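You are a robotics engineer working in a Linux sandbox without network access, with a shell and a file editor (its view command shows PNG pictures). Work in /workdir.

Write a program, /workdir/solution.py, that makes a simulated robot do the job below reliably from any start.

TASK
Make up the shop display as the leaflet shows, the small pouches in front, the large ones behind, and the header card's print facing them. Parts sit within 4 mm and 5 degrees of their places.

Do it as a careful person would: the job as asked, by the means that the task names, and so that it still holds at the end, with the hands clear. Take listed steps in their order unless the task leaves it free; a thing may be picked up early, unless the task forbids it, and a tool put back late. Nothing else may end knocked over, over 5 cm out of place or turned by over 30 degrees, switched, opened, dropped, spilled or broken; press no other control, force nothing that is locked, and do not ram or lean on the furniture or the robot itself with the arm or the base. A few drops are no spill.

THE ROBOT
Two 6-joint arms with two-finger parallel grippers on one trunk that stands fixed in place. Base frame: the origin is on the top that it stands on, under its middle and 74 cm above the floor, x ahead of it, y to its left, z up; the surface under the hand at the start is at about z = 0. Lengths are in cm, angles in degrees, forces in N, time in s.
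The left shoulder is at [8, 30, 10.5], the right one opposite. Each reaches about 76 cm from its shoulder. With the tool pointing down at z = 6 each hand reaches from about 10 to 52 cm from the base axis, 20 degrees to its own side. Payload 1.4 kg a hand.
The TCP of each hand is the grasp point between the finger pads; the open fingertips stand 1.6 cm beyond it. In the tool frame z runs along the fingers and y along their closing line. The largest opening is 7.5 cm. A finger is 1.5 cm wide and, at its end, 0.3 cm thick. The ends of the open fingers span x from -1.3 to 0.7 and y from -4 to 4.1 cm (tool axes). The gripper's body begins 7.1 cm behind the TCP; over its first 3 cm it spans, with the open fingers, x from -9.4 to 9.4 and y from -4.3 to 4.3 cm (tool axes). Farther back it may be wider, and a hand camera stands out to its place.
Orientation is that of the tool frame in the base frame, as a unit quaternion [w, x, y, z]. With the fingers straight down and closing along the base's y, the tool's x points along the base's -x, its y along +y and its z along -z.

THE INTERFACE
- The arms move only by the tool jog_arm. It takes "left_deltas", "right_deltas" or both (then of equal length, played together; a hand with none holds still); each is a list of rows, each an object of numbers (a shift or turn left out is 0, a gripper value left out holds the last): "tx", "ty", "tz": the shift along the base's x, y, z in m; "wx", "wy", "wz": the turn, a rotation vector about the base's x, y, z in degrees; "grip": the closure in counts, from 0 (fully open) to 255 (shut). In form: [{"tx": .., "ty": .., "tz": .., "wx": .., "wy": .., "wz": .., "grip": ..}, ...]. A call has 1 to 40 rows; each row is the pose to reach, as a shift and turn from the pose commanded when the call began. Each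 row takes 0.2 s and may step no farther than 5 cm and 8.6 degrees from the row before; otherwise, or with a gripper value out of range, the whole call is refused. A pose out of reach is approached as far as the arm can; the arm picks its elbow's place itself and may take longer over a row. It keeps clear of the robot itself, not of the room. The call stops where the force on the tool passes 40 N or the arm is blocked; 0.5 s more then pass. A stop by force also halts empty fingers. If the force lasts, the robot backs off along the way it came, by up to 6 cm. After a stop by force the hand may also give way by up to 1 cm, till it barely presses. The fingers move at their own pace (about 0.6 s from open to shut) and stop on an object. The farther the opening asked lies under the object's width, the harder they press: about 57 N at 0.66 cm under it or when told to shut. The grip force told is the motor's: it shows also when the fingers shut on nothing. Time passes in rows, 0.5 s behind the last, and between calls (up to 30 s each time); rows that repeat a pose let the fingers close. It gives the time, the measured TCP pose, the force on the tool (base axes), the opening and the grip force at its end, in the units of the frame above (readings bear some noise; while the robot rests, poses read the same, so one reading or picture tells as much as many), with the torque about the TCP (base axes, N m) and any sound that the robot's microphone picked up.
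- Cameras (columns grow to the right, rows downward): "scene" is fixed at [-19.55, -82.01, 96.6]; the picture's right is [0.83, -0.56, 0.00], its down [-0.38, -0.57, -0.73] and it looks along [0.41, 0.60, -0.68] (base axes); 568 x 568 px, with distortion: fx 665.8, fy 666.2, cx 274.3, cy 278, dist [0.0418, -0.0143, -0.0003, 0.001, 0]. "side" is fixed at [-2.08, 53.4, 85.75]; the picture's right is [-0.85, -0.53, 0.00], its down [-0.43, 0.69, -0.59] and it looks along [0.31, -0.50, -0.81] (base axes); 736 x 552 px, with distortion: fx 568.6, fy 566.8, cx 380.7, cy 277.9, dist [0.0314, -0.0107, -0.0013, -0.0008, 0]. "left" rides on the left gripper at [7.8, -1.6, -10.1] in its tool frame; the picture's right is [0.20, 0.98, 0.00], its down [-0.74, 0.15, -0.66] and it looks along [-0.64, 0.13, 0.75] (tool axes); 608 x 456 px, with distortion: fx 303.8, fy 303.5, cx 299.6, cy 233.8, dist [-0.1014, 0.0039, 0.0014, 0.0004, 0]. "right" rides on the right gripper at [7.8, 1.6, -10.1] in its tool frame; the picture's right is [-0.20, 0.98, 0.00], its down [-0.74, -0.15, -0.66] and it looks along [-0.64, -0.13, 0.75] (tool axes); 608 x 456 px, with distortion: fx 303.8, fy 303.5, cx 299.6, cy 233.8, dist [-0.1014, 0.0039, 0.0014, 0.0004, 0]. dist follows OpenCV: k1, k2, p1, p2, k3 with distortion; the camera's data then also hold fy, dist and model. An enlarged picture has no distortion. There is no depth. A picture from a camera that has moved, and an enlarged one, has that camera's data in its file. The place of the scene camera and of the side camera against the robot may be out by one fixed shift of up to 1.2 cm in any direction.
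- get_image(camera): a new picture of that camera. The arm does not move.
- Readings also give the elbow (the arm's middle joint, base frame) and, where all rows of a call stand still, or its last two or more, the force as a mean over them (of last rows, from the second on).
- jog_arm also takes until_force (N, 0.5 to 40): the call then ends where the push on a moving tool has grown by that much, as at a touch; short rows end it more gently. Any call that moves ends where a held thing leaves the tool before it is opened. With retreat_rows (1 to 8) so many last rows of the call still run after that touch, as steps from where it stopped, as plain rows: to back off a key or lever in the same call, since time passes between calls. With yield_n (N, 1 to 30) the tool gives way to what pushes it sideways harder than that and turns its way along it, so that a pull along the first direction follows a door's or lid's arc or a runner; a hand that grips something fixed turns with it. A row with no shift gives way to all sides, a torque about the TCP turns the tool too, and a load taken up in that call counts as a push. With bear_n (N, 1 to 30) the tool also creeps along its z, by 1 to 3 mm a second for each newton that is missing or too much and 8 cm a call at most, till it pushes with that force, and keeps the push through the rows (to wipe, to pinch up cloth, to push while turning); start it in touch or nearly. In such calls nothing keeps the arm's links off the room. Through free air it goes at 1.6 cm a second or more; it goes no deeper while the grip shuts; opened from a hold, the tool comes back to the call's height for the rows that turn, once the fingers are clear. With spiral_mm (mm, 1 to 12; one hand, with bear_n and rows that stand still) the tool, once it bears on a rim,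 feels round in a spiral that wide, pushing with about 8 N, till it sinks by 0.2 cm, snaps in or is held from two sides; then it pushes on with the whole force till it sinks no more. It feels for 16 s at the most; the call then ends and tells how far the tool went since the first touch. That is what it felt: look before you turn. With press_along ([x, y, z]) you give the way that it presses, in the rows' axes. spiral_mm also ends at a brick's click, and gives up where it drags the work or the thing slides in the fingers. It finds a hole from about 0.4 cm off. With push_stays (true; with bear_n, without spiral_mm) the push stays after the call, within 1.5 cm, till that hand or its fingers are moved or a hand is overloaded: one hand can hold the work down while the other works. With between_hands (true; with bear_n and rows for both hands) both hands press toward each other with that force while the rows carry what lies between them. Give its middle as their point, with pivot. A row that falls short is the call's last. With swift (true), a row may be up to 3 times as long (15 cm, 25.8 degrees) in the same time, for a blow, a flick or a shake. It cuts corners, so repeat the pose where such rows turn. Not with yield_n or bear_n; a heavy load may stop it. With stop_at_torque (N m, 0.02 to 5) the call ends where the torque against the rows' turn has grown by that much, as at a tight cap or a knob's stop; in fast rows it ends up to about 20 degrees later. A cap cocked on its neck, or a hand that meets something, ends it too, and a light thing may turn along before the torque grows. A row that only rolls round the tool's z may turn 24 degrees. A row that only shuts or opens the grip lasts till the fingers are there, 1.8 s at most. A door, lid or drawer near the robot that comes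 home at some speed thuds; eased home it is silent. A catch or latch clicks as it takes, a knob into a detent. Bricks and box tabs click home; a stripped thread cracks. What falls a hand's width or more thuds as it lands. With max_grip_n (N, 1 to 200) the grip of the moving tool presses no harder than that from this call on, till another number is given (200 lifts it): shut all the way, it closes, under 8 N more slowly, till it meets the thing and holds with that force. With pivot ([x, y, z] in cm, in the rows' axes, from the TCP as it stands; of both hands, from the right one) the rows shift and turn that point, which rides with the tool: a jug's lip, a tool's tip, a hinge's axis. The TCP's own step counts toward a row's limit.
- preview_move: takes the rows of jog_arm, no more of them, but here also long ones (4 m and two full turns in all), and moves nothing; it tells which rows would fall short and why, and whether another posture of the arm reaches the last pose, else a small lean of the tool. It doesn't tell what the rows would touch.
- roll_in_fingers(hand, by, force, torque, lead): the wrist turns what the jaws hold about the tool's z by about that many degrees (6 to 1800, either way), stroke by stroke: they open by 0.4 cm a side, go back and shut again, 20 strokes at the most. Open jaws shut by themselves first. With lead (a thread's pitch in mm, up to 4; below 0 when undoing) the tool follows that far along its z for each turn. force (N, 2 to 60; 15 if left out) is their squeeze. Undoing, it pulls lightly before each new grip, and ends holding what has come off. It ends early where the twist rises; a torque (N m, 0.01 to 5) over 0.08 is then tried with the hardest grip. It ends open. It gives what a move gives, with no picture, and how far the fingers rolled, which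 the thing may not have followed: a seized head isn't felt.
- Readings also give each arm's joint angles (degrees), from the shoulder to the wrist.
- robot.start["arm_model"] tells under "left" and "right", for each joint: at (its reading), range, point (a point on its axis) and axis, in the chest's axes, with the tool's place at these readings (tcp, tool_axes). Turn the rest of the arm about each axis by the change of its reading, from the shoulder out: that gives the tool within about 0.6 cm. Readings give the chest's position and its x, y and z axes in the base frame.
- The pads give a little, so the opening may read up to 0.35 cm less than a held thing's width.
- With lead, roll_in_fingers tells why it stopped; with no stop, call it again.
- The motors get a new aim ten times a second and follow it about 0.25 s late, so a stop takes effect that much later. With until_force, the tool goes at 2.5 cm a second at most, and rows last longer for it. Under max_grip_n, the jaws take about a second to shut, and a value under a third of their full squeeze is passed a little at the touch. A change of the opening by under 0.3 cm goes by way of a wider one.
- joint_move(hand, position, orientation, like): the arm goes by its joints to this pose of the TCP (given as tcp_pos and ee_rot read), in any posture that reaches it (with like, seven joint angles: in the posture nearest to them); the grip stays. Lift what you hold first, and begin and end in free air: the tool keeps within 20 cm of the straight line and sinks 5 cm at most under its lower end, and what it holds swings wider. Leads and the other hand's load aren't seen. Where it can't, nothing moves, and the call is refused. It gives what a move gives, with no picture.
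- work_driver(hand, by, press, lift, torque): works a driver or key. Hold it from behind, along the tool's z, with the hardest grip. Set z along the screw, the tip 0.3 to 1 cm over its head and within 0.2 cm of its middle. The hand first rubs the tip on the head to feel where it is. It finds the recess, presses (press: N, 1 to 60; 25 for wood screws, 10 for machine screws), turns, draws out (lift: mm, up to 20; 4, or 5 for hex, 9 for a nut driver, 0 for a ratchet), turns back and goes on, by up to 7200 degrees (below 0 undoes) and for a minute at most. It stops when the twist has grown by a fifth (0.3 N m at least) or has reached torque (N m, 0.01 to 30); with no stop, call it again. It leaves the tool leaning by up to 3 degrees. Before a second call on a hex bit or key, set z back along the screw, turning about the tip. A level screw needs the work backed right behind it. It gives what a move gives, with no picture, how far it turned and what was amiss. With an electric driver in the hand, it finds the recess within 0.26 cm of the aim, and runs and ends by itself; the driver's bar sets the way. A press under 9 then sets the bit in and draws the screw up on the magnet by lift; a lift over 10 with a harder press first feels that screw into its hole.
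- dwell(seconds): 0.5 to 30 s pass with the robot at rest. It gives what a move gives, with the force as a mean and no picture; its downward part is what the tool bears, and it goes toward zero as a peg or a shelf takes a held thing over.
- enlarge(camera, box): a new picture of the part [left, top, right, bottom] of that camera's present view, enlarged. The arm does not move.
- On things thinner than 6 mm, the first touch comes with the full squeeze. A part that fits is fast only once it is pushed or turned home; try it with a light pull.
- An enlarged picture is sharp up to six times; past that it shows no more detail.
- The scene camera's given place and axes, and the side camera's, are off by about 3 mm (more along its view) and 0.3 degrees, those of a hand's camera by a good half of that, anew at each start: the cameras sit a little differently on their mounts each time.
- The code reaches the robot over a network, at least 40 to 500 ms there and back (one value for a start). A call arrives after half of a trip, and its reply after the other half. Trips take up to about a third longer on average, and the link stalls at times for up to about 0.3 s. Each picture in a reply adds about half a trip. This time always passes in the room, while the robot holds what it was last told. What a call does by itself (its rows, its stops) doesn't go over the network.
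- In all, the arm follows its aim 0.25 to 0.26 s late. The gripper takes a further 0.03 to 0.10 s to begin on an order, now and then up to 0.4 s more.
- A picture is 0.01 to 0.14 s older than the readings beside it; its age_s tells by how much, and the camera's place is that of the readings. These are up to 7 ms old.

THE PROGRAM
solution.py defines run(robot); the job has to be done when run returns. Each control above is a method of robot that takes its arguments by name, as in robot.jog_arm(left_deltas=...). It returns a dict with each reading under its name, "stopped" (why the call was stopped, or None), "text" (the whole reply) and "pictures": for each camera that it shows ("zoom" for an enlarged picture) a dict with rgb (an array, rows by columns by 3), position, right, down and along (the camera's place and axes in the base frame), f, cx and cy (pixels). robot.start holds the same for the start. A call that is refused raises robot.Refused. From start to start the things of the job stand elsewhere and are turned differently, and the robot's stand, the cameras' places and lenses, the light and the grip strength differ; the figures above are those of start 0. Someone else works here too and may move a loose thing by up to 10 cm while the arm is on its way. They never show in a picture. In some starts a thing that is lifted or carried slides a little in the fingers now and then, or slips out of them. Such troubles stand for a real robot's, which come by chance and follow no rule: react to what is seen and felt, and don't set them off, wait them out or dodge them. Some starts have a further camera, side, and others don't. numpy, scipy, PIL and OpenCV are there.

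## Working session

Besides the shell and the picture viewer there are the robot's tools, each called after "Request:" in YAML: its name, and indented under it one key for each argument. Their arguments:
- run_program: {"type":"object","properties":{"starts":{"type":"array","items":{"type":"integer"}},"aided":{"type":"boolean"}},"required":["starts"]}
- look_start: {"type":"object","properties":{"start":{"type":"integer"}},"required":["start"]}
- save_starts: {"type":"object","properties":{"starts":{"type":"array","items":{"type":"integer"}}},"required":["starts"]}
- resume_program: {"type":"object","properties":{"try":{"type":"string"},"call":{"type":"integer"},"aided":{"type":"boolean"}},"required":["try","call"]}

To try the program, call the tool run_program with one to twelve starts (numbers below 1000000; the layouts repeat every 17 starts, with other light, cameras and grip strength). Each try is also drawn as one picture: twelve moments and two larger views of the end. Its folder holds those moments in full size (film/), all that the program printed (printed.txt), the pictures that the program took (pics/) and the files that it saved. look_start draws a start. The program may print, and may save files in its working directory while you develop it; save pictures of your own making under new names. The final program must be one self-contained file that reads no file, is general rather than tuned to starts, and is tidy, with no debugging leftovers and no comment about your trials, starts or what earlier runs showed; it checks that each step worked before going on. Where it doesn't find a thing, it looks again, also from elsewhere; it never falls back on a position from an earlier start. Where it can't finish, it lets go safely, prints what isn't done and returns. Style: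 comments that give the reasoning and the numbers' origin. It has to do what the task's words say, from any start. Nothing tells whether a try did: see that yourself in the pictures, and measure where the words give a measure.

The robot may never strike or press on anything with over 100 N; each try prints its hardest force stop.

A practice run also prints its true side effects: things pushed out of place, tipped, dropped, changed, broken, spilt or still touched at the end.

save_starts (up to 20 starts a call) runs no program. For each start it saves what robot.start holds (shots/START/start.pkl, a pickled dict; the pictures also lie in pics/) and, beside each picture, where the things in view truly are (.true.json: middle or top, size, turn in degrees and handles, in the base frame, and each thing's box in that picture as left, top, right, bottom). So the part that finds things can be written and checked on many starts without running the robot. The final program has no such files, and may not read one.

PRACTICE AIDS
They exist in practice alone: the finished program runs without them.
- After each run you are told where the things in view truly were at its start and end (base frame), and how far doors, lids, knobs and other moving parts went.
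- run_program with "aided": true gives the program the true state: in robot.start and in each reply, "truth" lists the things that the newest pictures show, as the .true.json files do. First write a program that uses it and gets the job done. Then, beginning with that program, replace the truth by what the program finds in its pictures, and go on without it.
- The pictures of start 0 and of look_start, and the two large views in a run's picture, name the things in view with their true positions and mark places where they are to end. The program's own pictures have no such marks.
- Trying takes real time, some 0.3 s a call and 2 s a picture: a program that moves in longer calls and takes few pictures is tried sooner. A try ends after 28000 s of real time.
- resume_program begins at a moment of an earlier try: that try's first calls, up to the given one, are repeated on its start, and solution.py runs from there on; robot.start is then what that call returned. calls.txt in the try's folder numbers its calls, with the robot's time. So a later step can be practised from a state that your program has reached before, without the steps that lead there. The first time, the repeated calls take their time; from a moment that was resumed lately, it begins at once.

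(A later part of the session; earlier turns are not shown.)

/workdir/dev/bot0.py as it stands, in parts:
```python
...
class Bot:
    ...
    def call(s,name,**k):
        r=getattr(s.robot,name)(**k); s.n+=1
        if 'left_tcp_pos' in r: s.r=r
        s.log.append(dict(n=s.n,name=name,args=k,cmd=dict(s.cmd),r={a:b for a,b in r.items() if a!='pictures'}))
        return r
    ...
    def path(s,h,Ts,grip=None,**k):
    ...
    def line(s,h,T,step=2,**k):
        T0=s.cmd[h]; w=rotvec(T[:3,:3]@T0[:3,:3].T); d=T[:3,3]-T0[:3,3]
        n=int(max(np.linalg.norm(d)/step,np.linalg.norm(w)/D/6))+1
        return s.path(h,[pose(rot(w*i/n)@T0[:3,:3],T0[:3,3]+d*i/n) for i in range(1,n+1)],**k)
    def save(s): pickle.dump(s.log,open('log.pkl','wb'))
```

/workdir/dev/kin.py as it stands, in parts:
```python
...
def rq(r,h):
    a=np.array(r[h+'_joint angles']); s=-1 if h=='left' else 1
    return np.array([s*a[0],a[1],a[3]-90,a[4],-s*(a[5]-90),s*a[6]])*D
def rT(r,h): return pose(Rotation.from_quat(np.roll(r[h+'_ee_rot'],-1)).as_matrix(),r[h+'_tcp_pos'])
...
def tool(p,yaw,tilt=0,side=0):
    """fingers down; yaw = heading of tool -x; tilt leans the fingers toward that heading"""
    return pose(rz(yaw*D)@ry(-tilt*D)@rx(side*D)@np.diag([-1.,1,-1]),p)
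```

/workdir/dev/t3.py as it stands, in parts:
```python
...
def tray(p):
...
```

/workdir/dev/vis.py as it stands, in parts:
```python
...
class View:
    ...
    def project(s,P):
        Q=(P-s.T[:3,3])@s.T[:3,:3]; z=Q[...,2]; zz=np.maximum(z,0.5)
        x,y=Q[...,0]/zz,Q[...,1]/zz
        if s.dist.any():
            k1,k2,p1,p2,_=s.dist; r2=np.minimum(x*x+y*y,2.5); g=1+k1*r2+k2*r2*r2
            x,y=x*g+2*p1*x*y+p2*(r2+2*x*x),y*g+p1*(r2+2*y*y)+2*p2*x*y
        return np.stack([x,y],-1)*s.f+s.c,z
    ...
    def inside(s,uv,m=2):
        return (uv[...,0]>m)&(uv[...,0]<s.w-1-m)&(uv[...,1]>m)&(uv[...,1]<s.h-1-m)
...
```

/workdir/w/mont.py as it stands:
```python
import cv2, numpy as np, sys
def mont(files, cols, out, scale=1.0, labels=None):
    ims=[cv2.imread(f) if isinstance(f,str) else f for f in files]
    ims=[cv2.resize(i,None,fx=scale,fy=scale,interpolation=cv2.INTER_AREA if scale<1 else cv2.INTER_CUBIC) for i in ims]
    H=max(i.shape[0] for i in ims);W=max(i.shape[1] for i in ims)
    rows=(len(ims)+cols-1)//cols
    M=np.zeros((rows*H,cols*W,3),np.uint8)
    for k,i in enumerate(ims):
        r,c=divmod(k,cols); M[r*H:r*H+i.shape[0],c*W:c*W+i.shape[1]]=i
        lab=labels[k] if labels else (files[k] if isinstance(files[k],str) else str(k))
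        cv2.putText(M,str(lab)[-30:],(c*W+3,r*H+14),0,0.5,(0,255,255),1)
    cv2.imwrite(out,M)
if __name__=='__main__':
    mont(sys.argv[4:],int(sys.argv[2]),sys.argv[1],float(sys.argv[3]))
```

View /workdir/w/a.png

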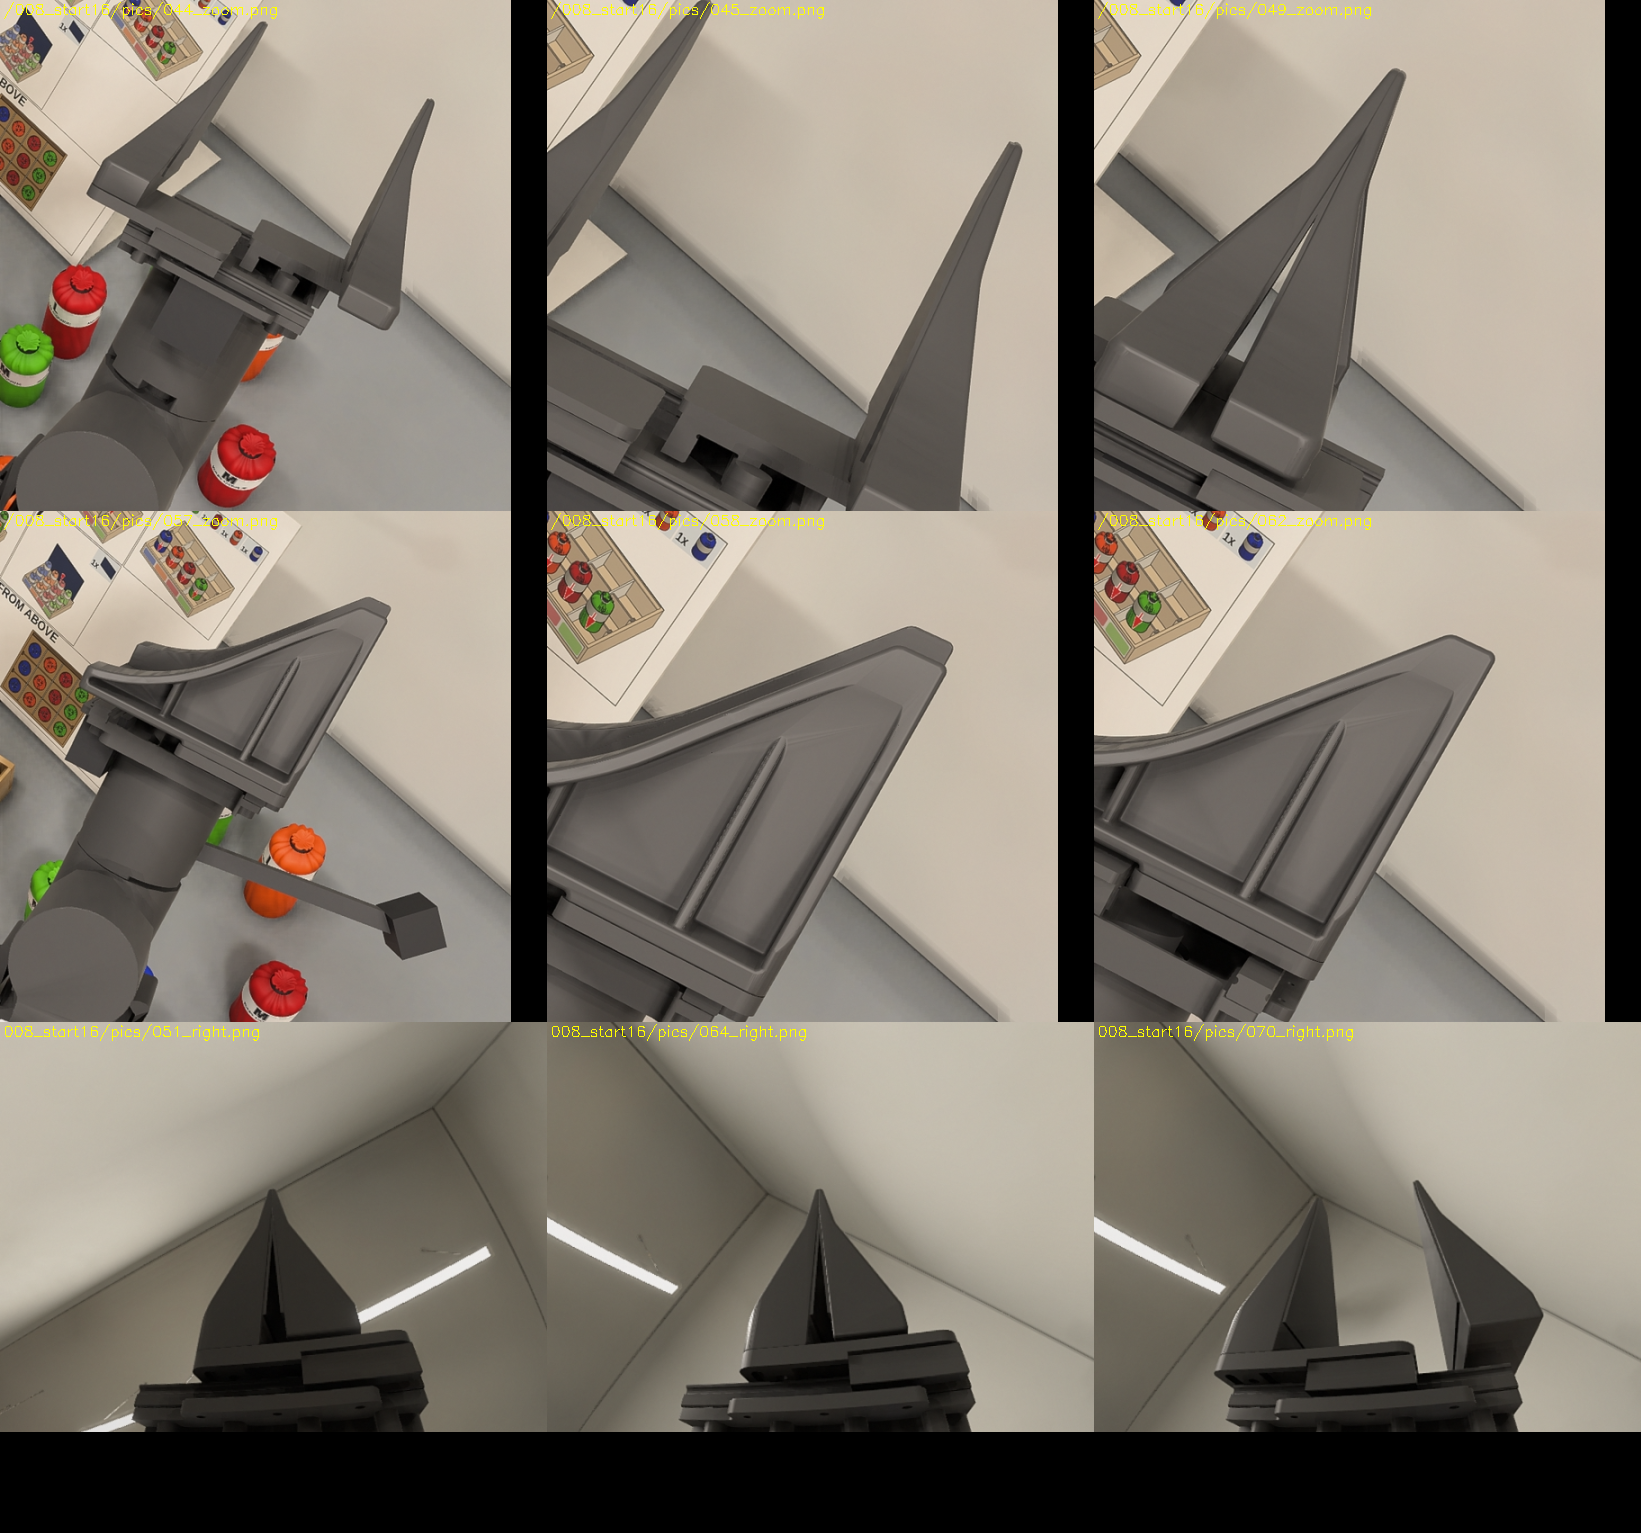

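```bash
mkdir -p /workdir/src /workdir/exp; cd /workdir; cat > src/a_base.py <<'E'
"""Make up the shop display: dividers, pouches and header card, in the leaflet's order.

Lengths are in cm, angles in radians (DEG converts), poses are 4 x 4 matrices in the base frame.
"""
import itertools

import cv2
import numpy as np
from scipy.spatial import ConvexHull
from scipy.spatial.transform import Rotation

DEG = np.pi / 180
UP = np.array([0.0, 0.0, 1.0])
RNG = np.random.default_rng(0)


class Trouble(Exception):
    """A step didn't go as planned."""


# ---------------------------------------------------------------------------------- poses

def rot(vector):
    return cv2.Rodrigues(np.asarray(vector, float))[0]


def rotvec(R):
    return Rotation.from_matrix(R[:3, :3]).as_rotvec()


def pose(R=None, p=(0, 0, 0)):
    T = np.eye(4)
    if R is not None:
        T[:3, :3] = R
    T[:3, 3] = p
    return T


def shift(x=0.0, y=0.0, z=0.0):
    return pose(p=(x, y, z))


def turn(axis, angle):
    """Turn about coordinate axis 0, 1 or 2; an array of angles gives a stack of poses."""
    c, s = np.cos(angle), np.sin(angle)
    T = np.zeros(np.shape(angle) + (4, 4))
    i, j = (axis + 1) % 3, (axis + 2) % 3
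    T[..., axis, axis] = T[..., 3, 3] = 1
    T[..., i, i] = T[..., j, j] = c
    T[..., i, j], T[..., j, i] = -s, s
    return T


def planar(x, y, yaw=0.0):
    return shift(x, y) @ turn(2, yaw)


def heading(T):
    return np.arctan2(T[1, 0], T[0, 0])


def inv(T):
    return pose(T[:3, :3].T, -T[:3, :3].T @ T[:3, 3])


def apply(T, points):
    return np.asarray(points, float) @ T[:3, :3].T + T[:3, 3]


def twist(x, centre):
    """Shift by x[:3] and turn by the rotation vector x[3:] about centre."""
    R = rot(x[3:])
    return pose(R, centre + x[:3] - R @ centre)


def difference(A, B):
    """Shift and rotation vector that take pose A to pose B."""
    return np.r_[B[:3, 3] - A[:3, 3], rotvec(B[:3, :3] @ A[:3, :3].T)]


def between(A, B, step=1.0, angle=4 * DEG):
    """Poses on the straight way from A (left out) to B."""
    d = difference(A, B)
    n = int(max(norm(d[:3]) / step, norm(d[3:]) / angle)) + 1
    return [twist(d * i / n, A[:3, 3]) @ A for i in range(1, n + 1)]


def norm(v):
    return np.linalg.norm(v, axis=-1)


def unit(v):
    return v / (norm(v)[..., None] + 1e-12)


def spread(cm, degrees, frame=None):
    """Covariance of a twist from its standard deviations along and about the frame's axes."""
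    root = np.diag(np.r_[np.broadcast_to(cm, 3), np.broadcast_to(degrees, 3) * DEG] + 1e-6)
    if frame is not None:
        root = np.kron(np.eye(2), frame[:3, :3]) @ root
    return root @ root.T


# ----------------------------------------------------------------------------- kinematics
# Link lengths and ranges are those of robot.start["arm_model"]. The six angles here are base,
# shoulder, elbow, wrist pitch, wrist yaw and roll, with the same signs for both arms.

ARM_BASE = {"left": np.array([6.0, 30.0, 10.5]), "right": np.array([6.0, -30.0, 10.5])}
LIMITS = np.array([[-148, 148], [-88, 118], [-88, 85], [-88, 88], [-88, 88], [-118, 118]]) * DEG
JOINT_AXIS = (2, 1, 1, 1, 2, 0)
SHOULDER, UPPER_ARM, FOREARM, WRIST = 2.0, 26.4, (24.5, 6.0), 7.4
JOINT_STEP = [shift(), shift(SHOULDER), shift(z=UPPER_ARM), shift(FOREARM[0], 0, FOREARM[1]),
              shift(WRIST), shift()]
TOOL_OFFSET = np.array([4.4, 0.0, 16.63])
TOOL_TURN = turn(1, np.pi / 2)


def links(hand, q):
    """Frames of the six links and the tool, for one set of angles or a stack of them."""
    T, frames = shift(*ARM_BASE[hand]), []
    for i in range(6):
        T = T @ JOINT_STEP[i] @ turn(JOINT_AXIS[i], q[..., i])
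        frames.append(T)
    return np.stack(frames + [T @ TOOL_TURN @ shift(*TOOL_OFFSET)], -3)


def forward(hand, q):
    return links(hand, q)[..., 6, :, :]


def inverse(hand, T):
    """Angles (elbow up) that give the tool pose T; NaN where it is out of reach."""
    R = T[:3, :3]
    c = T[:3, 3] - R @ TOOL_OFFSET - ARM_BASE[hand]
    base = np.arctan2(c[1], c[0])
    M = turn(2, -base)[:3, :3] @ R @ TOOL_TURN[:3, :3].T
    pitch, yaw = np.arctan2(-M[2, 0], M[0, 0]), np.arcsin(np.clip(M[1, 0], -1, 1))
    N = (turn(2, -yaw) @ turn(1, -pitch))[:3, :3] @ M
    r = np.hypot(c[0], c[1]) - SHOULDER - WRIST * np.cos(pitch)
    h = c[2] + WRIST * np.sin(pitch)
    d, fore = np.hypot(r, h), np.hypot(*FOREARM)
    if not 3 < d < UPPER_ARM + fore - 0.3:
        return np.full(6, np.nan)
    shoulder = np.arctan2(r, h) - np.arccos((UPPER_ARM ** 2 + d * d - fore ** 2) / (2 * UPPER_ARM * d))
    slope = (np.arctan2(UPPER_ARM * np.cos(shoulder) - h, r - UPPER_ARM * np.sin(shoulder))
             + np.arctan2(FOREARM[1], FOREARM[0]))
    wrist = (pitch - slope + np.pi) % (2 * np.pi) - np.pi
    return np.array([base, shoulder, slope - shoulder, wrist, yaw, np.arctan2(N[2, 1], N[1, 1])])


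def room(q):
    """Angle left to the nearest joint limit; negative if beyond one or out of reach."""
    return np.nan_to_num(np.minimum(q - LIMITS[:, 0], LIMITS[:, 1] - q).min(-1), nan=-1.0)


def pointing(p, yaw, tilt=0.0, lean=0.0):
    """Tool at p, fingers down, its camera looking toward the heading yaw. tilt swings the
    fingertips toward that heading, lean along their closing line."""
    return shift(*p) @ turn(2, yaw) @ turn(1, -tilt) @ turn(0, lean) @ turn(1, np.pi)
E
cat > src/e_plan.py <<'E'
# ------------------------------------------------------------------------ keeping clear

def chain(link, a, b, radius, count):
    return [(link, *p, radius) for p in np.linspace(a, b, count)]


# The arm as spheres (link, x, y, z, radius), sized from pictures of it; link 6 is the tool.
ARM_SPHERES = np.array(
    chain(1, (0, 0, 8), (0, 0, 22), 3.8, 5)
    + chain(2, (0, -2, 0), (0, 2, 0), 3.8, 2) + chain(2, (5, -2, 6), (5, 2, 6), 3.5, 2)
    + chain(2, (9, 0, 6), (24.5, 0, 6), 3.6, 5)
    + chain(3, (4, 0, 4), (7.4, 0, 0), 3.2, 2)
    + [(3, 7.4 + 1.6 * np.cos(a), 1.6 * np.sin(a), z, 1.6) for a in np.arange(6) * np.pi / 3 for z in (5.5, 8.2)]
    + chain(6, (-4.4, 0, -11.5), (-4.4, 0, -16.6), 3.1, 3)
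    + [(6, x, y, z, 1.1) for x in np.linspace(-8.5, -0.4, 6) for y in (-3.2, 3.2) for z in (-7.9, -9.3)]
    + [(6, x, y, -8.6, 1.4) for x in (-8.3, -0.6) for y in (-1.1, 1.1)])
# One finger, measured from its pad's face: wedge-shaped, straight on the camera's side.
FINGER_SPHERES = np.array(
    [(0, 0.1, 1.25, 0.35), (0.3, 0.2, 0.3, 0.35), (-0.9, 0.2, 0.3, 0.35), (0.2, 0.25, -1.0, 0.45),
     (-2.0, 0.25, -1.0, 0.45), (0.1, 0.5, -2.5, 0.65), (-3.2, 0.5, -2.5, 0.65), (-1.5, 0.5, -2.5, 0.65),
     (-0.1, 0.8, -4.2, 0.9), (-4.6, 0.8, -4.2, 0.9), (-2.3, 0.8, -4.2, 0.9),
     (-0.5, 1.3, -6.2, 1.3), (-3.2, 1.3, -6.2, 1.3), (-6.0, 1.3, -6.2, 1.3), (-8.7, 1.3, -6.9, 1.3)])
FULL_OPENING = 7.5


def spheres_of(hand, opening=FULL_OPENING, load=()):
    """All spheres of an arm; load holds (x, y, z, radius) rows in the tool frame."""
    side = -1 if hand == "left" else 1
    camera = chain(6, (0.5, 0.6 * side, -11.5), (6, 1.4 * side, -11.3), 0.9, 4) + [(6, 8.5, 1.8 * side, -11.2, 1.9)]
    fingers = [(6, x, s * (y + opening / 2), z, r) for x, y, z, r in FINGER_SPHERES for s in (-1, 1)]
    return np.vstack([ARM_SPHERES, camera, fingers] + [(6, *row) for row in load])


def place_spheres(hand, q, spheres):
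    frames = links(hand, q)[..., spheres[:, 0].astype(int), :3, :]
    return (frames[..., :3] @ spheres[:, 1:4, None])[..., 0] + frames[..., 3]


class Obstacles:
    """The table, boxes (pose, low corner, high corner) and rods (end, end, radius)."""

    def __init__(self, boxes, rods):
        frames = np.array([inv(T @ shift(*np.add(low, high) / 2)) for T, low, high in boxes])
        self.axes, self.origin = frames[:, :3, :3].reshape(-1, 3).T, frames[:, :3, 3].ravel()
        self.half = np.array([np.subtract(high, low) / 2 for _, low, high in boxes])
        self.start = np.array([rod[0] for rod in rods], float)
        along = np.array([rod[1] for rod in rods], float) - self.start
        self.length, self.along = norm(along), unit(along)
        self.radius = np.array([rod[2] for rod in rods])

    def distance(self, points):
        P = points.reshape(-1, 3)
        out = np.abs(P @ self.axes + self.origin).reshape(len(P), -1, 3) - self.half
        boxes = norm(np.maximum(out, 0)) + np.minimum(out.max(2), 0)
        t = P @ self.along.T - (self.start * self.along).sum(1)
        u = np.clip(t, 0, self.length)
        square = (P * P).sum(1)[:, None] - 2 * P @ self.start.T + (self.start ** 2).sum(1) - 2 * t * u + u * u
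        rods = np.sqrt(np.maximum(square, 0)) - self.radius
        return np.minimum(P[:, 2], np.minimum(boxes.min(1), rods.min(1))).reshape(points.shape[:-1])


class Planner:
    """Ways through joint space that keep one arm, with its load, clear of the obstacles."""

    def __init__(self, hand, spheres, obstacles):
        self.hand, self.spheres, self.obstacles = hand, spheres, obstacles
        self.outer = spheres[:, 0] >= 3

    def gaps(self, q):
        """Each sphere's distance from the obstacles and, from the wrist on, from its own arm."""
        P = place_spheres(self.hand, q, self.spheres)
        gaps = self.obstacles.distance(P)
        frames = links(self.hand, q)
        for a, b, radius in ((ARM_BASE[self.hand] * (1, 1, 0), ARM_BASE[self.hand], 4.5),
                             (frames[..., 1, None, :3, 3], frames[..., 2, None, :3, 3], 3.8)):
            u = np.clip(((P - a) * (b - a)).sum(-1) / ((b - a) ** 2).sum(-1), 0, 1)
            own = norm(P - a - u[..., None] * (b - a)) - radius
            gaps = np.where(self.outer, np.minimum(gaps, own), gaps)
        return gaps - self.spheres[:, 4]

    def clearance(self, q):
        return self.gaps(q).min(-1)

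    def steps(self, a, b, cm=1.2):
        """Angles from a to b, so close that nothing on the arm moves more than about cm."""
        n = int(norm((b - a) * (55, 55, 42, 32, 28, 16)) / cm) + 2
        return np.linspace(a, b, n)

    def way(self, start, goal, margin):
        """Corner angles from start to goal. The margin holds but for the ends, where a sphere
        that is nearer than that has to gain room as it moves away."""
        ends = [(place_spheres(self.hand, q, self.spheres), self.gaps(q)) for q in (start, goal)]

        def clear(q):
            P, need = place_spheres(self.hand, q, self.spheres), margin
            for there, gap in ends:
                need = np.minimum(need, gap - 0.15 + 0.15 * norm(P - there))
            wrist = links(self.hand, q)[:, 4, :2, 3] - ARM_BASE[self.hand][:2]
            ahead = wrist[:, 0] * np.cos(q[:, 0]) + wrist[:, 1] * np.sin(q[:, 0])
            return (self.gaps(q) >= need).all() and (ahead > 5).all() and (q[:, 2] > -70 * DEG).all()

        def free(a, b):
            q = self.steps(a, b)
            return clear(q[len(q) // 2::8]) and clear(q)

        if free(start, goal):
            return [start, goal]
        trees = [[[start]], [[goal]]]
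        for attempt in range(1500):
            grown, other = trees[attempt % 2], trees[1 - attempt % 2]
            route = grown[RNG.integers(len(grown)) if attempt > 60 else 0]
            # Most ways round lead over things, so new corners lean toward a raised arm.
            step = RNG.normal(size=6) * (0.3, 0.2, 0.2, 0.3, 0.3, 0.5) + (0, -0.25, 0, -0.1, 0, 0)
            q = np.clip(route[-1] + step * RNG.uniform(0.15, 1.3), LIMITS[:, 0] + 4 * DEG, LIMITS[:, 1] - 4 * DEG)
            if not free(route[-1], q):
                continue
            grown.append(route + [q])
            for rest in sorted(other, key=lambda r: norm(r[-1] - q))[:3]:
                if free(q, rest[-1]):
                    corners = (grown[-1] + rest[::-1])[::1 if attempt % 2 == 0 else -1]
                    short, i = [start], 0
                    while i < len(corners) - 1:
                        i = next(j for j in range(len(corners) - 1, i, -1)
                                 if j == i + 1 or free(corners[i], corners[j]))
                        short.append(corners[i])
                    return short
        raise Trouble(f"no clear way for the {self.hand} arm")
E
cat > exp/cal.py <<'E'
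import sys,pickle
sys.path.insert(0,'/workdir/dev')
import bot0, vis
def run(robot):
    b=bot0.Bot(robot); tr=robot.start['truth']; tray=tr[0]
    lf={33.4:(52.8,7.6,1.3),28.6:(45.9,30.9,2.8),32.5:(47.2,7.2,1)}[tray['centre'][0]]
    L=planar(lf[0],lf[1],lf[2]*DEG)
    boxes=[(L@turn(1,30*DEG),(0,-21,0),(1,21,30.3)),(L,(0,-21,0),(21,21,.6))]
    rods=[((0,0,0),(0,0,7),5.5),((0,0,5),(-22,0,60),2.5)]
    for t in tr[:7]:
        s=np.array(t['size'])/2+(0,.5,0); boxes.append((shift(*t['centre'])@turn(2,t['yaw']*DEG),-s,s))
    P=np.array([t['centre'] for t in tr[7:]])
    for p in P: rods.append((p*(1,1,0),p*(1,1,0)+(0,0,9),2.2))
    c=np.array(tr[-1]['centre']); boxes.append((shift(c[0]+8,c[1]+2,0),(-12,-16,0),(16,14,11)))
    for h in ARM_BASE:
        T0=b.cmd[h]; d=unit((T0[:3,3]-ARM_BASE[h])*(1,1,0)); Ts=[]; a=0
        for dz in np.arange(1.5,26-T0[2,3],1.5):
            while True:
                T=pose(rot(np.cross(d,UP)*a*DEG)@T0[:3,:3],T0[:3,3]+[0,0,dz]+d*min(dz/5,1))
                if room(inverse(h,T))>2*DEG: break
                a+=.5
            Ts.append(T)
        b.path(h,Ts)
    def planner(h):
        o='left' if h=='right' else 'right'; S=spheres_of(o); Q=place_spheres(o,inverse(o,b.cmd[o]),S)
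        return Planner(h,spheres_of(h),Obstacles(boxes,rods+[(p,p,r) for p,r in zip(Q,S[:,4]) if r>1.25]+[(ARM_BASE[o]*(1,1,0),ARM_BASE[o],5)]))
    def go(h,q):
        w=planner(h).way(inverse(h,b.cmd[h]),q,2.5); Ts=[]
        for a,c in zip(w,w[1:]):
            n=1
            while True:
                F=forward(h,np.linspace(a,c,n+1))
                dd=np.array([difference(x,y) for x,y in zip(F,F[1:])])
                if norm(dd[:,:3]).max()<4.5 and norm(dd[:,3:]).max()<8*DEG: break
                n+=1
            Ts+=list(F[1:])
        b.path(h,Ts)
    park={h:np.array([s*40,-35,35,20,0,0])*DEG for h,s in (('left',1),('right',-1))}
    for h in park: go(h,park[h])
    Tt=planar(*tray['centre'][:2],tray['yaw']*DEG); G=apply(Tt,[(x,y,4) for x in (-13,0,13) for y in (-10,0,10)])
    for h in park:
        cam=inv(bot0.rT(robot.start,h))@vis.View(robot.start['pictures'][h]).T; v=vis.View(robot.start['pictures'][h]); pl=planner(h); n=0
        while n<26:
            q=RNG.uniform(LIMITS[:,0]+8*DEG,LIMITS[:,1]-8*DEG,size=(4000,6)); q[:,4]*=.5; T=forward(h,q)
            for qq,TT in zip(q,T):
                if not (8<TT[2,3]<24 and TT[2,2]<-.6 and qq[2]>-60*DEG and abs(qq[0])<1.7): continue
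                v.T=TT@cam; uv,z=v.project(G)
                if (v.inside(uv,5)&(uv[:,1]<330)&(z>5)).sum()<6 or z.mean()>30 or pl.clearance(qq)<3.5 or n>=26 or np.nan_to_num(norm(inverse(h,TT)-qq),nan=1)>.01: continue
                try: go(h,qq)
                except Trouble: continue
                r=b.call('get_image',camera=h); b.log[-1]['pic']=r['pictures'][h]; b.log[-1]['q']=bot0.rq(b.r,h); n+=1
        go(h,park[h])
    b.log.append(dict(name='truth',truth=tr)); b.save()
E
cat > build.py <<'E'
import sys,glob
parts=[open(f).read().strip('\n') for f in sorted(glob.glob('/workdir/src/*.py'))]+[open(f).read() for f in sys.argv[2:]]
open(sys.argv[1],'w').write('\n\n\n'.join(parts)+'\n')
E
python build.py solution.py exp/cal.py; cat dev/dry.py; time python dev/dry.py 0
```

```text
import pickle,sys,runpy,os
class Fake:
    def __init__(s,n): s.start=pickle.load(open(f'/workdir/shots/{n}/start.pkl','rb'))
    def __getattr__(s,name):
        def f(**k):
            r=dict(s.start); r['pictures']=dict(r['pictures'],zoom=r['pictures']['scene']); return r
        return f
os.chdir('/tmp'); runpy.run_path('/workdir/solution.py')['run'](Fake(sys.argv[1]))Traceback (most recent call last):
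  File "/workdir/dev/dry.py", line 8, in <module>
    os.chdir('/tmp'); runpy.run_path('/workdir/solution.py')['run'](Fake(sys.argv[1]))
                      ~~~~~~~~~~~~~~~~~~~~~~~~~~~~~~~~~~~~~~~~~~~~~^^^^^^^^^^^^^^^^^^^
  File "/workdir/solution.py", line 295, in run
    b=bot0.Bot(robot); tr=robot.start['truth']; tray=tr[0]
                          ~~~~~~~~~~~^^^^^^^^^
KeyError: 'truth'

real	0m1.219s
user	0m1.020s
sys	0m0.154s
```

```bash
cd /workdir; sed -i "s|def __init__(s,n): s.start=pickle.load(open(f'/workdir/shots/{n}/start.pkl','rb'))|def __init__(s,n): s.start=pickle.load(open(f'/workdir/shots/{n}/start.pkl','rb')); s.start['truth']=__import__('json').load(open(f'/workdir/shots/{n}/pics/000_scene.true.json'))['things']|" dev/dry.py; export OMP_NUM_THREADS=1; for s in 0 4 8; do time python dev/dry.py $s; done
```

```text
real	0m7.230s
user	0m6.474s
sys	0m0.498s

real	0m16.206s
user	0m15.142s
sys	0m0.654s

real	0m6.878s
user	0m6.273s
sys	0m0.600s
```

Request:
run_program:
  starts: [0,4,8]
  aided: true

```text
start 0: the program ran to its end; ended at 212 s after 110 calls; force stops 0; side effects: none; picture: runs/010_start0/film.png
truly, at the start (base frame, cm): display tray middle [33.4, 1.2, 2.2], turned -5.0 degrees; short divider middle [18.9, 31.1, 2.7], turned -90.0 degrees; short divider middle [22.5, 31.1, 2.7], turned -90.0 degrees; short divider middle [26.1, 31.1, 2.7], turned -90.0 degrees; long divider middle [29.7, 31.1, 2.7], turned -90.0 degrees; long divider middle [33.3, 31.2, 2.7], turned -90.0 degrees; header card middle [37.3, 31.2, 9.1], turned -90.0 degrees; small blue pouch middle [20.6, -36.2, 3.6], turned -84.0 degrees; small orange pouch middle [31.2, -25.9, 3.6], turned -100.0 degrees; small red pouch middle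 [14.1, -15.2, 3.6], turned -110.0 degrees; small green pouch middle [21.1, -17.5, 3.6], turned -93.0 degrees; medium blue pouch middle [31.4, -36.8, 4.5], turned -81.0 degrees; medium orange pouch middle [32.8, -18.9, 4.5], turned -77.0 degrees; medium red pouch middle [43.9, -36.1, 4.5], turned -74.0 degrees; medium green pouch middle [40.7, -18.0, 4.5], turned -87.0 degrees; large blue pouch middle [38.6, -25.5, 5.5], turned -89.0 degrees
truly, at the end (base frame, cm): display tray middle [33.4, 1.2, 2.2], turned -5.0 degrees; short divider middle [18.9, 31.1, 2.7], turned -90.0 degrees; short divider middle [22.5, 31.1, 2.7], turned -90.0 degrees; short divider middle [26.1, 31.1, 2.7], turned -90.0 degrees; long divider middle [29.7, 31.1, 2.7], turned -90.0 degrees; long divider middle [33.3, 31.2, 2.7], turned -90.0 degrees; header card middle [37.3, 31.2, 9.1], turned -90.0 degrees; small blue pouch middle [20.6, -36.2, 3.6], turned -84.0 degrees; small orange pouch middle [31.2, -25.9, 3.6], turned -100.0 degrees; small red pouch middle [14.1, -15.2, 3.6], turned -110.0 degrees; small green pouch middle [21.1, -17.5, 3.6], turned -93.0 degrees; medium blue pouch middle [31.4, -36.8, 4.5], turned -81.0 degrees; medium orange pouch middle [32.8, -18.9, 4.5], turned -77.0 degrees; medium red pouch middle [43.9, -36.1, 4.5], turned -74.0 degrees; medium green pouch middle [40.7, -18.0, 4.5], turned -87.0 degrees; large blue pouch middle [38.7, -25.8, 5.4], turned -89.0 degrees

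start 4: the program ran to its end; ended at 230 s after 110 calls; force stops 0; side effects: none; picture: runs/010_start4/film.png
truly, at the start (base frame, cm): display tray middle [28.6, 23.7, 2.2], turned 179.0 degrees; short divider middle [15.6, 58.4, 2.7], turned -115.0 degrees; short divider middle [18.8, 56.9, 2.7], turned -115.0 degrees; short divider middle [22.1, 55.4, 2.7], turned -115.0 degrees; long divider middle [25.4, 53.9, 2.7], turned -115.0 degrees; long divider middle [28.6, 52.4, 2.7], turned -115.0 degrees; header card middle [32.2, 50.8, 9.1], turned -115.0 degrees; small blue pouch middle [14.3, -14.0, 3.6], turned -56.0 degrees; small orange pouch middle [31.4, -7.7, 3.6], turned -80.0 degrees; small red pouch middle [16.4, 8.5, 3.6], turned -123.0 degrees; small green pouch middle [17.4, -3.6, 3.6], turned -106.0 degrees; medium blue pouch middle [31.4, -15.1, 4.5], turned -99.0 degrees; medium orange pouch middle [31.6, 0.9, 4.5], turned 81.0 degrees; medium red pouch middle [48.0, -15.1, 4.5], turned -62.0 degrees; medium green pouch middle [31.7, 7.6, 4.5], turned -85.0 degrees; large blue pouch middle [40.7, -6.1, 5.4], turned -85.0 degrees
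truly, at the end (base frame, cm): display tray middle [28.6, 23.7, 2.2], turned 179.0 degrees; short divider middle [15.6, 58.4, 2.7], turned -115.0 degrees; short divider middle [18.8, 56.9, 2.7], turned -115.0 degrees; short divider middle [22.1, 55.4, 2.7], turned -115.0 degrees; long divider middle [25.4, 53.9, 2.7], turned -115.0 degrees; long divider middle [28.6, 52.4, 2.7], turned -115.0 degrees; header card middle [32.2, 50.8, 9.1], turned -115.0 degrees; small blue pouch middle [14.3, -14.0, 3.6], turned -56.0 degrees; small orange pouch middle [31.4, -7.7, 3.6], turned -80.0 degrees; small red pouch middle [16.4, 8.5, 3.6], turned -123.0 degrees; small green pouch middle [17.4, -3.6, 3.6], turned -106.0 degrees; medium blue pouch middle [31.4, -15.1, 4.5], turned -99.0 degrees; medium orange pouch middle [31.6, 0.9, 4.5], turned 81.0 degrees; medium red pouch middle [48.0, -15.1, 4.5], turned -62.0 degrees; medium green pouch middle [31.7, 7.6, 4.5], turned -85.0 degrees; large blue pouch middle [40.7, -6.1, 5.4], turned -85.0 degrees

start 8: the program ran to its end; ended at 199 s after 111 calls; force stops 0; side effects: none; picture: runs/010_start8/film.png
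truly, at the start (base frame, cm): display tray middle [32.5, 0.8, 2.2], turned -91.0 degrees; short divider middle [19.8, 29.6, 2.7], turned -73.0 degrees; short divider middle [23.3, 30.6, 2.7], turned -73.0 degrees; short divider middle [26.7, 31.7, 2.7], turned -73.0 degrees; long divider middle [30.1, 32.8, 2.7], turned -73.0 degrees; long divider middle [33.6, 33.8, 2.7], turned -73.0 degrees; header card middle [37.4, 35.0, 9.1], turned -73.0 degrees; small blue pouch middle [16.1, -23.7, 3.6], turned -95.0 degrees; small orange pouch middle [34.1, -29.4, 3.6], turned -54.0 degrees; small red pouch middle [23.6, -18.0, 3.6], turned -110.0 degrees; small green pouch middle [24.3, -28.6, 3.6], turned -33.0 degrees; medium blue pouch middle [31.1, -38.6, 4.5], turned -98.0 degrees; medium orange pouch middle [31.3, -18.3, 4.5], turned -88.0 degrees; medium red pouch middle [38.6, -37.8, 4.5], turned -69.0 degrees; medium green pouch middle [39.6, -17.0, 4.5], turned -80.0 degrees; large blue pouch middle [41.5, -25.7, 5.4], turned -71.0 degrees
truly, at the end (base frame, cm): display tray middle [32.5, 0.8, 2.2], turned -91.0 degrees; short divider middle [19.8, 29.6, 2.7], turned -73.0 degrees; short divider middle [23.3, 30.6, 2.7], turned -73.0 degrees; short divider middle [26.7, 31.7, 2.7], turned -73.0 degrees; long divider middle [30.1, 32.8, 2.7], turned -73.0 degrees; long divider middle [33.6, 33.8, 2.7], turned -73.0 degrees; header card middle [37.4, 35.0, 9.1], turned -73.0 degrees; small blue pouch middle [16.1, -23.7, 3.6], turned -95.0 degrees; small orange pouch middle [34.1, -29.4, 3.6], turned -54.0 degrees; small red pouch middle [23.6, -18.0, 3.6], turned -110.0 degrees; small green pouch middle [24.3, -28.6, 3.6], turned -33.0 degrees; medium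 blue pouch middle [31.1, -38.6, 4.5], turned -98.0 degrees; medium orange pouch middle [31.3, -18.3, 4.5], turned -88.0 degrees; medium red pouch middle [38.6, -37.8, 4.5], turned -69.0 degrees; medium green pouch middle [39.6, -17.0, 4.5], turned -80.0 degrees; large blue pouch middle [41.5, -25.7, 5.4], turned -71.0 degrees
```

```bash
cd /workdir; p=runs/006_start16/pics; ls $p | grep png | tr '\n' ' '; python w/mont.py w/a.png 3 1.0 $(ls $p/*.png | tail -6)
```

```text
000_left.png 000_right.png 000_scene.png 000_side.png 004_left.png 005_zoom.png 006_zoom.png 010_left.png 011_zoom.png 012_zoom.png 016_left.png 017_zoom.png 018_zoom.png 019_zoom.png 022_left.png 023_zoom.png 024_zoom.png 025_zoom.png 029_left.png 030_zoom.png 031_zoom.png 034_left.png 036_zoom.png 037_zoom.png 040_left.png 041_zoom.png 042_zoom.png 046_left.png 047_zoom.png 048_zoom.png 053_right.png 054_zoom.png 055_zoom.png 059_right.png 060_zoom.png 063_right.png 065_zoom.png 066_scene.png 067_side.png 
```

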